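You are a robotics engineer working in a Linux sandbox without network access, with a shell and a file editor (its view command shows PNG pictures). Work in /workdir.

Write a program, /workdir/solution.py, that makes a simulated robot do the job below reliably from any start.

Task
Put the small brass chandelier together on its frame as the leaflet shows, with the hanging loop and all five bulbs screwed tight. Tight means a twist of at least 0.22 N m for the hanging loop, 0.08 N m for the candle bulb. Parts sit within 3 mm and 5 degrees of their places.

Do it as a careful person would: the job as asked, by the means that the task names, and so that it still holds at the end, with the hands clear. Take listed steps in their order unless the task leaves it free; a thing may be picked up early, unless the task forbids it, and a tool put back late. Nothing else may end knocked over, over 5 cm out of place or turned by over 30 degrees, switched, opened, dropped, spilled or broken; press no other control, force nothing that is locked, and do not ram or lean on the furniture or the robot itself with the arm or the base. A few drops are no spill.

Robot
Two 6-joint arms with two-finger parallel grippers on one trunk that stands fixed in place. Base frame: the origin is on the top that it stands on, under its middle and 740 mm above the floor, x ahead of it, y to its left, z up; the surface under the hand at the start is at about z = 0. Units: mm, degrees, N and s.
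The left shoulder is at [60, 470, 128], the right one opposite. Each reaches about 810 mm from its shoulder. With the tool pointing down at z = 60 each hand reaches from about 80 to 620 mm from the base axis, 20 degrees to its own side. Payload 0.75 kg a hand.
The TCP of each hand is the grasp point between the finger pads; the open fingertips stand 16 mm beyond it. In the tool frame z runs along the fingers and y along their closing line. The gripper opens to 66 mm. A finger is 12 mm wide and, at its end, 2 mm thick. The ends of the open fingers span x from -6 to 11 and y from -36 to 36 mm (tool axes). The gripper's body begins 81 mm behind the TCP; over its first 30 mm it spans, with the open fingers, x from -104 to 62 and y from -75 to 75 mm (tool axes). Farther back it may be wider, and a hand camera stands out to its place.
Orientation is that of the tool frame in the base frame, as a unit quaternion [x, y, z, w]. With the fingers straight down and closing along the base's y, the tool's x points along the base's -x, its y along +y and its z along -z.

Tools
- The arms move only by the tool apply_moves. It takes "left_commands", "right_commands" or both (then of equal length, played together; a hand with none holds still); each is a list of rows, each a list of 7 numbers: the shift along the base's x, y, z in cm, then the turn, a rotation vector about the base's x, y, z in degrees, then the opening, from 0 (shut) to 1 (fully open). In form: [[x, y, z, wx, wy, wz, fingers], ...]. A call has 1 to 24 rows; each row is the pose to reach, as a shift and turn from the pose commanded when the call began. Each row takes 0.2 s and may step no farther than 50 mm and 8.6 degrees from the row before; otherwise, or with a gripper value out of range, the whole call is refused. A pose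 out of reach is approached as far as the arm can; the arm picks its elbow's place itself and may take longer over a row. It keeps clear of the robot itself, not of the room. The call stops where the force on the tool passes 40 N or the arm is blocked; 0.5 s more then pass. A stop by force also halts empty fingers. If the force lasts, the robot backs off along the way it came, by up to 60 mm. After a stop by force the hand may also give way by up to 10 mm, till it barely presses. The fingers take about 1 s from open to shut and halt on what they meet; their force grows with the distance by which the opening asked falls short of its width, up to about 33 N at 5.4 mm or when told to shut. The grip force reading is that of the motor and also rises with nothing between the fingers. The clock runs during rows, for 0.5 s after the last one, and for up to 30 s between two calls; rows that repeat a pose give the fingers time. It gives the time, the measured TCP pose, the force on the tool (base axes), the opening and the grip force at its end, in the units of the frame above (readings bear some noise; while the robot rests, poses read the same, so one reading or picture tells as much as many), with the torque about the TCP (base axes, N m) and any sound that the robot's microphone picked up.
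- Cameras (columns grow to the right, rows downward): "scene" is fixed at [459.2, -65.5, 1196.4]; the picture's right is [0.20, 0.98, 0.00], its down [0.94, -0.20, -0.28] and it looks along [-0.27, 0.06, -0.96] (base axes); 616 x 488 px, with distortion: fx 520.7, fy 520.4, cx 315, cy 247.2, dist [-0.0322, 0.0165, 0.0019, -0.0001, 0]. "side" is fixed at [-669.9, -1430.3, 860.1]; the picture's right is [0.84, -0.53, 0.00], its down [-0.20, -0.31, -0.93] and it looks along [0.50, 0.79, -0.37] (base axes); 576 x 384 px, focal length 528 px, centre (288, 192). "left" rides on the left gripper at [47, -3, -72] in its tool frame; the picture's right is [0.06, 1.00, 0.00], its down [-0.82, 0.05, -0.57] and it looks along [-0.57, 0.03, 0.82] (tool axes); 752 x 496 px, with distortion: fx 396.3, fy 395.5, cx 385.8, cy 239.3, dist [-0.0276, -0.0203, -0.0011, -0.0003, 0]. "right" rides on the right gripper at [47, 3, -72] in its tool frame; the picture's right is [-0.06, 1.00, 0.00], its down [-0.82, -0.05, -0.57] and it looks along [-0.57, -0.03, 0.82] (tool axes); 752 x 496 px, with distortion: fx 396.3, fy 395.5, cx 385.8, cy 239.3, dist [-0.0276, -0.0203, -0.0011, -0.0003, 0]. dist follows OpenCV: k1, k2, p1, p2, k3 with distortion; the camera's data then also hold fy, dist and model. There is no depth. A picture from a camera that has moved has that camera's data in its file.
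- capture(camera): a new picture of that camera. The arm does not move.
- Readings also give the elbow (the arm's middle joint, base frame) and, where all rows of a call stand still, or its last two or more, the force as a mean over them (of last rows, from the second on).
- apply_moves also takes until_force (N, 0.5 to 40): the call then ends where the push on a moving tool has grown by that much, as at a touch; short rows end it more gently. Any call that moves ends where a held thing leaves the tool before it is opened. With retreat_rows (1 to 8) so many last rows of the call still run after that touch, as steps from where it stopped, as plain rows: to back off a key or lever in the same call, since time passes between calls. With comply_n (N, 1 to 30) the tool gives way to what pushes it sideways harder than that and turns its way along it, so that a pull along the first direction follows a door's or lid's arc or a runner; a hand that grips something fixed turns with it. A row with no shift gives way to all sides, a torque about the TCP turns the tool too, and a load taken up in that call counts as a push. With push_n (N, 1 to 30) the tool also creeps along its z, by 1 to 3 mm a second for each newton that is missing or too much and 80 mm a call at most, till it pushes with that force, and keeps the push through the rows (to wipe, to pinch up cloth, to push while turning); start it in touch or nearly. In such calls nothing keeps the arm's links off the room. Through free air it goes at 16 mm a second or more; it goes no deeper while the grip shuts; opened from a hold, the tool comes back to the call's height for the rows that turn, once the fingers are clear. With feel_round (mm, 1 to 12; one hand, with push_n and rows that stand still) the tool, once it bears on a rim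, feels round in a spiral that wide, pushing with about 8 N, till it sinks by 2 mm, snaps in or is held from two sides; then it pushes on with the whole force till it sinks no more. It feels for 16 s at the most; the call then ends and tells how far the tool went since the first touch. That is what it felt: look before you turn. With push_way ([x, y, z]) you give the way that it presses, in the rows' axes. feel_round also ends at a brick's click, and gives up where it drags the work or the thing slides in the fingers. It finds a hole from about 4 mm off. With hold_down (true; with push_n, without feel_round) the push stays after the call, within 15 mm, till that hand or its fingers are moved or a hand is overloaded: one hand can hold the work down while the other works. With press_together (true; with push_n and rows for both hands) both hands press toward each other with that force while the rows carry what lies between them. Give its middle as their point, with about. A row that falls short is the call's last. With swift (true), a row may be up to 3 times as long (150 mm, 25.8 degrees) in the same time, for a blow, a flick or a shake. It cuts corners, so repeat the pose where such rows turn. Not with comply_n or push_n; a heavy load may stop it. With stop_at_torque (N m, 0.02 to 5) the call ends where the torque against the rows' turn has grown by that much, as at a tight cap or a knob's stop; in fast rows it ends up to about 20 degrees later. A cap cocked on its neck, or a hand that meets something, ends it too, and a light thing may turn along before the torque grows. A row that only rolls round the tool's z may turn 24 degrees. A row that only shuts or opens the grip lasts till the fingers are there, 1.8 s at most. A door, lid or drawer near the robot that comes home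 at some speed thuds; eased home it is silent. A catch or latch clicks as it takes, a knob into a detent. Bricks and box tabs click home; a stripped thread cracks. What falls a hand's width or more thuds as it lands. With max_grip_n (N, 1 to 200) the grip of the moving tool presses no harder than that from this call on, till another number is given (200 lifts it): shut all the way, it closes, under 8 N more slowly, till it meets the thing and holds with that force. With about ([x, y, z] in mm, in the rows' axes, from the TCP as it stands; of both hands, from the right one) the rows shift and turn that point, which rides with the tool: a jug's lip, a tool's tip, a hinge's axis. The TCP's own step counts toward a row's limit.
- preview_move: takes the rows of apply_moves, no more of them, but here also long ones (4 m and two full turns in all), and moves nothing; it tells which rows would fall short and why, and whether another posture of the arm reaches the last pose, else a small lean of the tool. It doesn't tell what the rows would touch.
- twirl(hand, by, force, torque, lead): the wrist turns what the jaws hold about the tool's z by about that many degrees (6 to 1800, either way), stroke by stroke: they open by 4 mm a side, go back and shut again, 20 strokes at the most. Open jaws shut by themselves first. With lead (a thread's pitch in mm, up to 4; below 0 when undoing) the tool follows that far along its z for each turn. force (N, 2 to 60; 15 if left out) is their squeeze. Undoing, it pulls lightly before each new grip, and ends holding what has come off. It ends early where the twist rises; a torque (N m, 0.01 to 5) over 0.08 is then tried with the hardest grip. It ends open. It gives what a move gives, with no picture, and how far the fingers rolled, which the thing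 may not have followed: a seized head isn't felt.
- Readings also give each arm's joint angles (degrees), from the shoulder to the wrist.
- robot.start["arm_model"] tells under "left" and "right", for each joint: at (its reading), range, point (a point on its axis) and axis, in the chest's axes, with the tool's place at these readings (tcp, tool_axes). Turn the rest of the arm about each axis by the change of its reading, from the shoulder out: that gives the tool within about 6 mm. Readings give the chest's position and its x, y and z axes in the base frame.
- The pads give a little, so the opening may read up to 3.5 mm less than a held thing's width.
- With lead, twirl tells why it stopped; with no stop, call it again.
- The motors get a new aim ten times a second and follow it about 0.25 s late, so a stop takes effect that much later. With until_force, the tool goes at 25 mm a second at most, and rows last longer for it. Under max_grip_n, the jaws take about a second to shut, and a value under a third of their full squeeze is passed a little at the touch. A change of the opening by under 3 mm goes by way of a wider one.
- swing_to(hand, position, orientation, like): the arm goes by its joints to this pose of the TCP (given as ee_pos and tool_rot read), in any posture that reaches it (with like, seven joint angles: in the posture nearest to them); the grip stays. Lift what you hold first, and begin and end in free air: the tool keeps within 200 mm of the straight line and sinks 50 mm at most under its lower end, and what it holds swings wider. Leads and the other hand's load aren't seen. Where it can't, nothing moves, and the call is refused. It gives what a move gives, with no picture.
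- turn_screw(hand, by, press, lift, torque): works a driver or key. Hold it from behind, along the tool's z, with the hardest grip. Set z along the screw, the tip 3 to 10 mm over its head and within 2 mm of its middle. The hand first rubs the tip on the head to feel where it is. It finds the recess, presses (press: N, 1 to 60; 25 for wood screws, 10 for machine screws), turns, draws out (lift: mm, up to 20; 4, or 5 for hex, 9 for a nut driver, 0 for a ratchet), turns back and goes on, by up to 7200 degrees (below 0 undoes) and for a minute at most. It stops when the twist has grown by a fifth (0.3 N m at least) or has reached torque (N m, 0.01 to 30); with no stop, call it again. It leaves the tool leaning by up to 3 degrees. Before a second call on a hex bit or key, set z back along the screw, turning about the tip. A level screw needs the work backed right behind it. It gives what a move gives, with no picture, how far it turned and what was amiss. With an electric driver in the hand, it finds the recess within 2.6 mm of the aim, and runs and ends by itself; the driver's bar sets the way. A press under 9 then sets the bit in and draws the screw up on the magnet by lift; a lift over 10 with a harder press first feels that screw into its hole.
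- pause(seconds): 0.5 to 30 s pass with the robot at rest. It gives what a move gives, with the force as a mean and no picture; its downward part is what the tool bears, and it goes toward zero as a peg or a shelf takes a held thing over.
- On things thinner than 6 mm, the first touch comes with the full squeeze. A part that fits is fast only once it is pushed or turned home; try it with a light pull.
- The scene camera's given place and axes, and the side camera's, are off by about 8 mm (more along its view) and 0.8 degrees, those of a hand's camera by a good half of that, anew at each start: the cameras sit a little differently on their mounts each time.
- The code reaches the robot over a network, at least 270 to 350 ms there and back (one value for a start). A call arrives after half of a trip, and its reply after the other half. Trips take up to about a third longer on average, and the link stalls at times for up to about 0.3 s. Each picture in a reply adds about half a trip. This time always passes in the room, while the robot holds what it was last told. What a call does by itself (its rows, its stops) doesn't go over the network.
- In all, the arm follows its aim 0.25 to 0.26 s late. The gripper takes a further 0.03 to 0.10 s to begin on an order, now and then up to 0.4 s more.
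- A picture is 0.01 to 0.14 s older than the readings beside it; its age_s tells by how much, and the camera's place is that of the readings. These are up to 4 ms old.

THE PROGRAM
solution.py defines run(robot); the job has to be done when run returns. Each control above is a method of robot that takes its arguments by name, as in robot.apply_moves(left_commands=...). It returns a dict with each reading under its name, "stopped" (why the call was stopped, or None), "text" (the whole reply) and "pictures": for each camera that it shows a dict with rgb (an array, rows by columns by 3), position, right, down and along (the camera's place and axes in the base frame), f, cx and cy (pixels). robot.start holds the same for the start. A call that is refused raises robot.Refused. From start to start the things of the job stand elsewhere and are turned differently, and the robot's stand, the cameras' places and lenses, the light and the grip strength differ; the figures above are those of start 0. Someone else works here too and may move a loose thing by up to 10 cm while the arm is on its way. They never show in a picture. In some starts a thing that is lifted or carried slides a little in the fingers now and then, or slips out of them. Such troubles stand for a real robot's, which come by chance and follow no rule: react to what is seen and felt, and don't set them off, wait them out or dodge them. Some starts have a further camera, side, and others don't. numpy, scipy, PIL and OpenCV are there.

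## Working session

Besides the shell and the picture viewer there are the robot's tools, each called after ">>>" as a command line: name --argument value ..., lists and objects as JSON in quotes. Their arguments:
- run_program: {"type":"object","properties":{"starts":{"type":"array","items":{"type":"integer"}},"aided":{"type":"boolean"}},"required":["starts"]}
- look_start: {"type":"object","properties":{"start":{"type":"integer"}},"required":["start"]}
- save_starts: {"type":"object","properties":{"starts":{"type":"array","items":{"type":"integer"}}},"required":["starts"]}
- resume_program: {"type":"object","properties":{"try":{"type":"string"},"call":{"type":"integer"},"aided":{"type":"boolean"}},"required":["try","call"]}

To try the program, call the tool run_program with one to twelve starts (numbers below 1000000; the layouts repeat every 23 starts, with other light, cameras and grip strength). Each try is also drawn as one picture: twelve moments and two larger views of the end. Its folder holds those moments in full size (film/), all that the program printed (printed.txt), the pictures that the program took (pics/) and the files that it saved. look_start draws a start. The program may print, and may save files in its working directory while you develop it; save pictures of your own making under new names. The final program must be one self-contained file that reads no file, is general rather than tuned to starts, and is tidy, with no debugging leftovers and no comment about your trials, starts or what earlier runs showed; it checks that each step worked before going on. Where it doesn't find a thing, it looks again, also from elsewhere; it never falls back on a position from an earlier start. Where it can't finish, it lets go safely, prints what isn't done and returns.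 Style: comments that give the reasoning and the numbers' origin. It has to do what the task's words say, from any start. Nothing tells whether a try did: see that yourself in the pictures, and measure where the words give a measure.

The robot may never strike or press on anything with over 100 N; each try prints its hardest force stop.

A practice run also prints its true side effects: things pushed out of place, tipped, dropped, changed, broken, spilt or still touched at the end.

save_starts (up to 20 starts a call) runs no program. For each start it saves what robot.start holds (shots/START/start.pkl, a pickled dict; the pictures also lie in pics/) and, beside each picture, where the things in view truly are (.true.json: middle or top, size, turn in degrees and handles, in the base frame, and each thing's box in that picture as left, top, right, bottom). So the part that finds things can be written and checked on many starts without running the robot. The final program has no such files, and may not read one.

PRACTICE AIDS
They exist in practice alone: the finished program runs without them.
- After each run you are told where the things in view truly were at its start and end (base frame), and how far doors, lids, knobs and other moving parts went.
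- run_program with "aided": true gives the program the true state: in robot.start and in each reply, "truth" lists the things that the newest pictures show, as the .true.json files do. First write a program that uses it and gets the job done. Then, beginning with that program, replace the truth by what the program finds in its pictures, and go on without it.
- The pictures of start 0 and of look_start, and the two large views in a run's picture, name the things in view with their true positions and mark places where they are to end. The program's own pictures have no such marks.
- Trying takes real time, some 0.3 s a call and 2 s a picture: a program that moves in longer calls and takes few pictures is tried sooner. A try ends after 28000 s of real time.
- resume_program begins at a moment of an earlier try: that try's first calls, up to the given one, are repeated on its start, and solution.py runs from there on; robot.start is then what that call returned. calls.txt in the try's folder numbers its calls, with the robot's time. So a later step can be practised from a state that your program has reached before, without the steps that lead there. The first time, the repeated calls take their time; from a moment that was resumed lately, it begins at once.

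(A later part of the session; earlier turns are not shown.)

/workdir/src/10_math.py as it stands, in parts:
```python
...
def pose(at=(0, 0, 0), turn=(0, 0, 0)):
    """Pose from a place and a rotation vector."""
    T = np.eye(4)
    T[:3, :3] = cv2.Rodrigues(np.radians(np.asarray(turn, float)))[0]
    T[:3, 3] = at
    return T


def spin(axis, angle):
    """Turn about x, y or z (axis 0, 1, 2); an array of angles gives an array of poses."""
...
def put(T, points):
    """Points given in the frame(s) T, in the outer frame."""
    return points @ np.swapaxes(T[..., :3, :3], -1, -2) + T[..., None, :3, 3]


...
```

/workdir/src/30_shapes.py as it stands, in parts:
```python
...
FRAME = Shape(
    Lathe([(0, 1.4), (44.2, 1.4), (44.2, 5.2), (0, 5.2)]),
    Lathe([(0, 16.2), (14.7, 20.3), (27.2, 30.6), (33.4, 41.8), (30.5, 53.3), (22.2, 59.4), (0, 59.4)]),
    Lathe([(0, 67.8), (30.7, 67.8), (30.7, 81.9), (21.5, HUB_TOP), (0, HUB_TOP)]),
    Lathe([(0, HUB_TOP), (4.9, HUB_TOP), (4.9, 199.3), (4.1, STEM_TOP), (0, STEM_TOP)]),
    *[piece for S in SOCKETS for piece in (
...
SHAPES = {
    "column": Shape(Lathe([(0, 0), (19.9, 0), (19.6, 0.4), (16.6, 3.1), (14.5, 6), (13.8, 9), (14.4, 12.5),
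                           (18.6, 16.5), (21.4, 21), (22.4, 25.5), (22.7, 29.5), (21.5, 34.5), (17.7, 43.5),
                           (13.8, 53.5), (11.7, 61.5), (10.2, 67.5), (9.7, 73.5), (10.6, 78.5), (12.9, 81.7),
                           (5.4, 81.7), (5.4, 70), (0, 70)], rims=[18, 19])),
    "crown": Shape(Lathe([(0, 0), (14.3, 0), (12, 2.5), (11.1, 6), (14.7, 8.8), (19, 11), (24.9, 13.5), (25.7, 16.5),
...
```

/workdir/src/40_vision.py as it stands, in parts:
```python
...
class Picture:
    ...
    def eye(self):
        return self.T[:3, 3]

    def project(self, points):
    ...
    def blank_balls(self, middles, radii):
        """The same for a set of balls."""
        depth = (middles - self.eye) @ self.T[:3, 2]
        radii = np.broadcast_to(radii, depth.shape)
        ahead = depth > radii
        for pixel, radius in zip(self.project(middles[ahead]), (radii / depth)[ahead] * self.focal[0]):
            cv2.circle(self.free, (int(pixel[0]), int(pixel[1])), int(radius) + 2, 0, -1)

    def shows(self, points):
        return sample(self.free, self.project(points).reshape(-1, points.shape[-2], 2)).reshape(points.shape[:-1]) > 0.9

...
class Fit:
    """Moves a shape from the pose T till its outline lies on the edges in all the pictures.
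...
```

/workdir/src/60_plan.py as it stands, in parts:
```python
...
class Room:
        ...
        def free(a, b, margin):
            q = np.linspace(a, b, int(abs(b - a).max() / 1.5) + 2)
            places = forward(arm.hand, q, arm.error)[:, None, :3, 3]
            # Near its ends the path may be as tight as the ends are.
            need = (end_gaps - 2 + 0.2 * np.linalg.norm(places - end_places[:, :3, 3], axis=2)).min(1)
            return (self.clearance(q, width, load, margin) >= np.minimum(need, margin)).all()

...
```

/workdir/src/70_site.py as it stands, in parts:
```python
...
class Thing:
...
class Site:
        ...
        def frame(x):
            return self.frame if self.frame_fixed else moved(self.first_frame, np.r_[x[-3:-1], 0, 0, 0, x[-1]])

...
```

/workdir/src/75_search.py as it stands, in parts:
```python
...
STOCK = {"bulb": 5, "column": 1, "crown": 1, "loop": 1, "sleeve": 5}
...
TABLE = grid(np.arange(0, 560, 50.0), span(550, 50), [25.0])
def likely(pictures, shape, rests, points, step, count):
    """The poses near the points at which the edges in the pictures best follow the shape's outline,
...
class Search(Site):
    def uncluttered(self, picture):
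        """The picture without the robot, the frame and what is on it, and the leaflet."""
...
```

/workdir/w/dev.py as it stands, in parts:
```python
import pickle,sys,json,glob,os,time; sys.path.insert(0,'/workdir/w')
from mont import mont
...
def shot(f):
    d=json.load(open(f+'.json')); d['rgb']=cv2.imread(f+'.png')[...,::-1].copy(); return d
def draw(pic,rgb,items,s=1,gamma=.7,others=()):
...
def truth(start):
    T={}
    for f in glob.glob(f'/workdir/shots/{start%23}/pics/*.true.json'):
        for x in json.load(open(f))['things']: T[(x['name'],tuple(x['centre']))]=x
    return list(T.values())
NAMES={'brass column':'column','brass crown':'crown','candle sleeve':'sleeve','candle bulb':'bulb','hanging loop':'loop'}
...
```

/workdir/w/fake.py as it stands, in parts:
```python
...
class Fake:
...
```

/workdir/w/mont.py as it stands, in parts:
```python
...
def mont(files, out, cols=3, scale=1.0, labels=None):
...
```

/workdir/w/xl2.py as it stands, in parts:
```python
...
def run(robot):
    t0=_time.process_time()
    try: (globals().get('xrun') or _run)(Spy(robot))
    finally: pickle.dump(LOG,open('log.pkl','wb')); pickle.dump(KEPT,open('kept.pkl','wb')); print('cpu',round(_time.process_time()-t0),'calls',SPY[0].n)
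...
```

```bash
cd /workdir; cat > w/sv.py <<'EOF'
from fake import *
def load(run):
    st=int(run.split('start')[1]); D=pickle.load(open(f'/workdir/runs/{run}/survey.pkl','rb'))
    fs=glob.glob(f'/workdir/runs/{run}/pics/*.json')+glob.glob(f'/workdir/shots/{st}/pics/*.json'); fs=[f for f in fs if 'true' not in f]
    J=[json.load(open(f)) for f in fs]; P=[]
    for d in D['pics']:
        k=np.argmin([np.linalg.norm(j['position']-d['given'][:3,3])+100*np.linalg.norm(j['along']-d['given'][:3,2]) for j in J])
        sh=shot(fs[k][:-5]); p=Picture(sh); p.rgb=sh['rgb']; p.T=d['T']; p.robot=d['robot']; p.hand=d['hand']; p.free=np.unpackbits(d['free'])[:p.free.size].reshape(p.free.shape).astype(np.float32); P.append(p)
    s=Search(Fake(st%23)); s.frame=D['frame']; s.things=[Thing('leaflet',D['leaflet'])]
    off=s.frame[:3,3]-[350 if st%23 in(9,12) else 300,10,0]
    TR=[(NAMES.get(t['name'],t['name'].split()[-1]),np.array(t['centre'])+off,t) for t in truth(st)]
    return s,P,TR
EOF
cat > /tmp/t3.py <<'EOF'
import sys; sys.path.insert(0,'/workdir/w')
from sv import *
s,P,TR=load(sys.argv[1]); P=P[1:]
U=[s.uncluttered(p) for p in P]
mont([draw(u,p.rgb,[]) for u,p in zip(U[12:],P[12:])],'/workdir/w/a.png',4,.5)
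for kind,rests in (('bulb',pose([0,0,8])[None]),('column',np.eye(4)[None]),('crown',np.eye(4)[None]),('sleeve',np.eye(4)[None]),('loop',spin(2,np.arange(0,180,30.)))):
    t0=time.time(); C=likely(U[12:],SHAPES[kind],rests,TABLE,3,STOCK[kind]+4); print(kind,round(time.time()-t0,1))
    for sc,T in C:
        f=Fit(P[12:],SHAPES[kind],T,T,[4,4,.3,.3,.3,15],(5,4,3),[(FRAME,s.frame)]); c=put(f.T,SHAPES[kind].middle[None])[0]
        n,c0,t=min(TR,key=lambda t:np.linalg.norm((t[1]-c)[:2])); print(f'   {sc:.2f} share {f.share:.2f} seen {f.seen}',c.round(0),n if np.linalg.norm((c0-c)[:2])<25 else '-',(c-c0).round(1) if n==kind else '')
EOF
OMP_NUM_THREADS=1 python3 /tmp/t3.py 024_start19
```

```text
bulb 2.6
   0.45 share 0.95 seen 170 [ 288. -364.   52.] bulb [ 4.2 -0.2 -0.1]
   0.43 share 0.89 seen 264 [ 326. -301.   52.] bulb [ 3.4  0.8 -0.2]
   0.43 share 0.95 seen 223 [ 291. -245.   52.] bulb [ 2.3 -0.7 -0.3]
   0.38 share 0.96 seen 185 [ 217. -252.   52.] bulb [ 2.8 -0.8 -0.2]
   0.37 share 0.95 seen 147 [ 253. -308.   52.] bulb [ 3.  -0.7 -0.1]
   0.17 share 0.16 seen 183 [171. 177.  52.] sleeve 
   0.16 share 0.20 seen 85 [ 45. 249.  52.] sleeve 
   0.15 share 0.16 seen 226 [372. 181.  52.] column 
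   0.15 share 0.15 seen 223 [ 267. -204.   52.] - [-22.   40.5  -0.1]
column 2.4
   0.42 share 0.90 seen 308 [374. 206.  41.] column [-2.1  1.1 -0.3]
   0.24 share 0.28 seen 267 [420. 354.  41.] crown 
   0.16 share 0.16 seen 360 [ 273. -214.   41.] - 
   0.15 share 0.19 seen 272 [ 285. -366.   41.] bulb 
   0.15 share 0.22 seen 325 [ 213. -252.   41.] bulb 
crown 2.1
   0.58 share 0.97 seen 142 [423. 357.  12.] crown [-3.   2.1 -0.4]
   0.22 share 0.21 seen 165 [375. 207.  12.] column 
   0.16 share 0.29 seen 176 [ 210. -255.   12.] bulb 
   0.15 share 0.22 seen 159 [ 288. -363.   12.] bulb 
   0.14 share 0.19 seen 182 [ 300. -259.   12.] bulb 
sleeve 2.0
   0.40 share 0.55 seen 204 [183. 297.  29.] sleeve [-3.7 -2.  -0.2]
   0.36 share 0.85 seen 357 [142. 351.  29.] sleeve [-3.9 -0.8 -0.4]
   0.34 share 0.81 seen 269 [178. 176.  29.] sleeve [-1.8 -1.  -0.3]
   0.30 share 0.92 seen 119 [ 41. 254.  29.] sleeve [-2.3 -2.3 -0.2]
   0.19 share 0.44 seen 151 [352. 470.  29.] loop 
   0.15 share 0.15 seen 365 [147. 375.  29.] sleeve [ 1.1 23.5 -0.2]
   0.15 share 0.22 seen 240 [105. 240.  29.] sleeve [-18.4  -6.8  16.8]
   0.14 share 0.22 seen 242 [367. 199.  29.] column 
   0.14 share 0.23 seen 239 [ 291. -360.   29.] bulb 
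loop 12.7
   0.34 share 0.84 seen 119 [351. 469.  26.] loop [-3.6  1.8 -0.7]
   0.18 share 0.16 seen 110 [ 23. 257.  26.] sleeve 
   0.15 share 0.26 seen 199 [ 198. -246.   26.] bulb 
   0.15 share 0.26 seen 217 [411. 354.  26.] crown 
   0.14 share 0.17 seen 282 [186. 165.  26.] sleeve 
```

View /workdir/w/a.png

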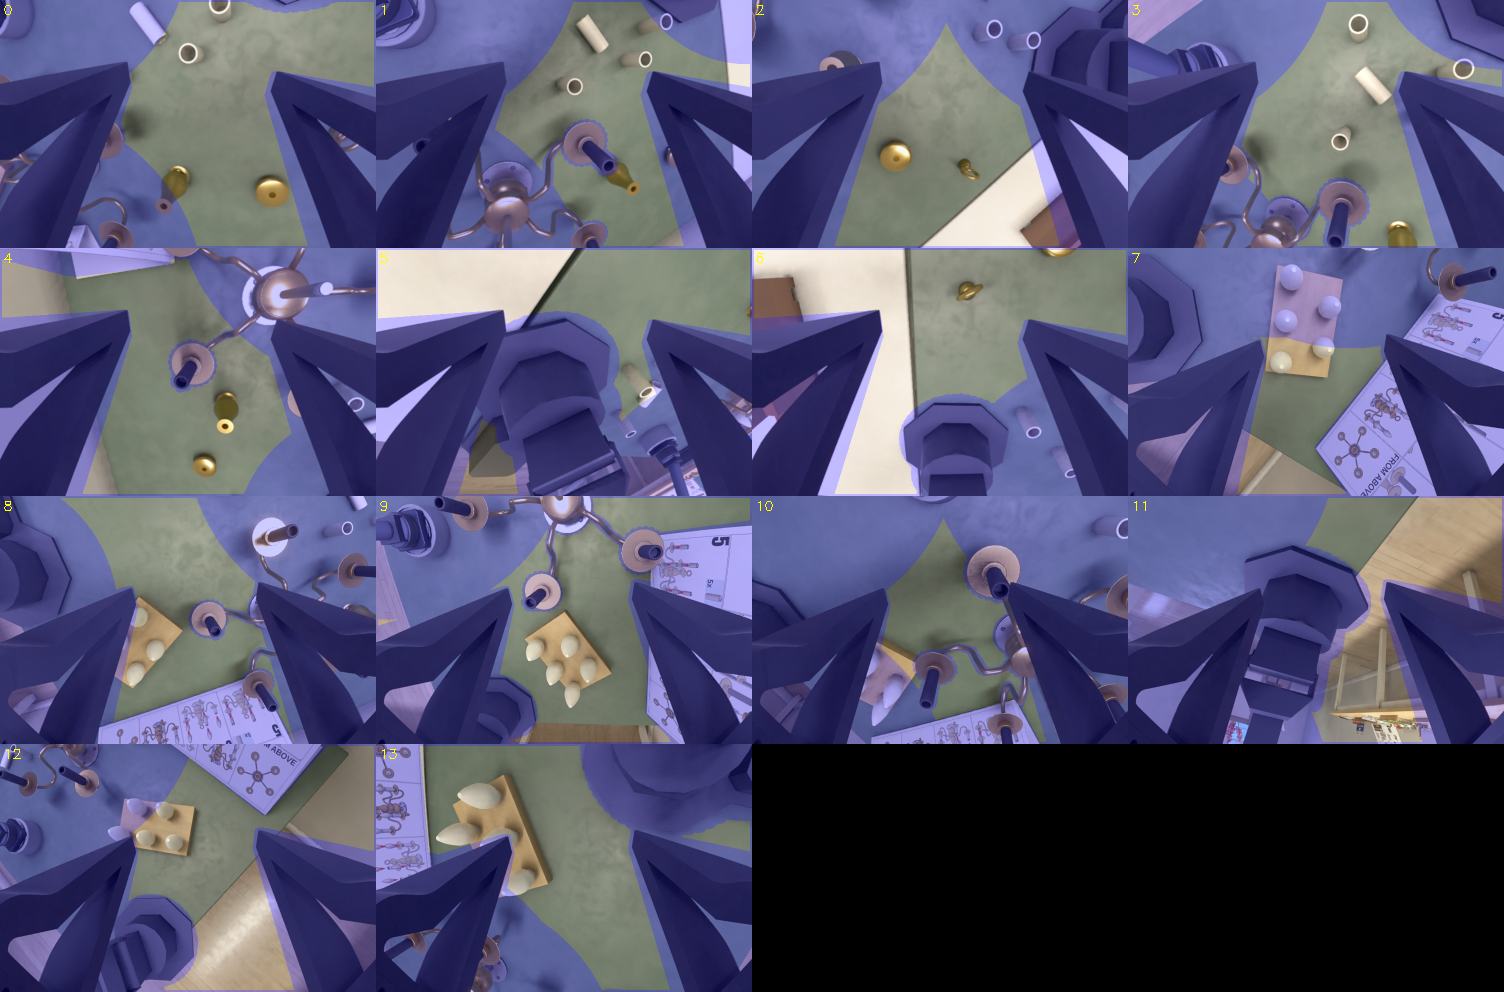

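```bash
cd /workdir; python3 - <<'EOF'
p='/workdir/src/40_vision.py'; s=open(p).read()
s=s.replace('''        depth = (middles - self.eye) @ self.T[:3, 2]
        radii = np.broadcast_to(radii, depth.shape)
        ahead = depth > radii
''','''        x, y, depth = ((middles - self.eye) @ self.T[:3, :3]).T
        radii = np.broadcast_to(radii, depth.shape)
        ahead = 1.2 * depth > np.max([abs(x), abs(y), radii], 0)
''')
open(p,'w').write(s)
EOF
python3 - <<'EOF'
import sys; sys.path.insert(0,'/workdir/w')
from sv import *
ims=[]
for run in ('024_start19','024_start9'):
  s,P,TR=load(run)
  for p in P[1:]:
    pts=np.array([[270,724,51.]])
    if p.shows(pts)[0] or p.shows(pts-[0,100,0])[0]:
        im=p.rgb[...,::-1].copy()
        for y,c in ((550,(0,0,255)),(600,(0,255,0)),(650,(255,0,0))):
            for u in p.project(np.c_[np.arange(0,700,20.),np.full(35,y),np.zeros(35)]): cv2.circle(im,tuple(map(int,u)),2,c,-1)
        ims.append(im)
ims=ims[:4]+[cv2.imread(f) for f in sorted(glob.glob('/workdir/shots/*/pics/000_side.png'))[:2]]
mont(ims,'/workdir/w/a.png',3,.6)
EOF
```

```text
(no output)
```

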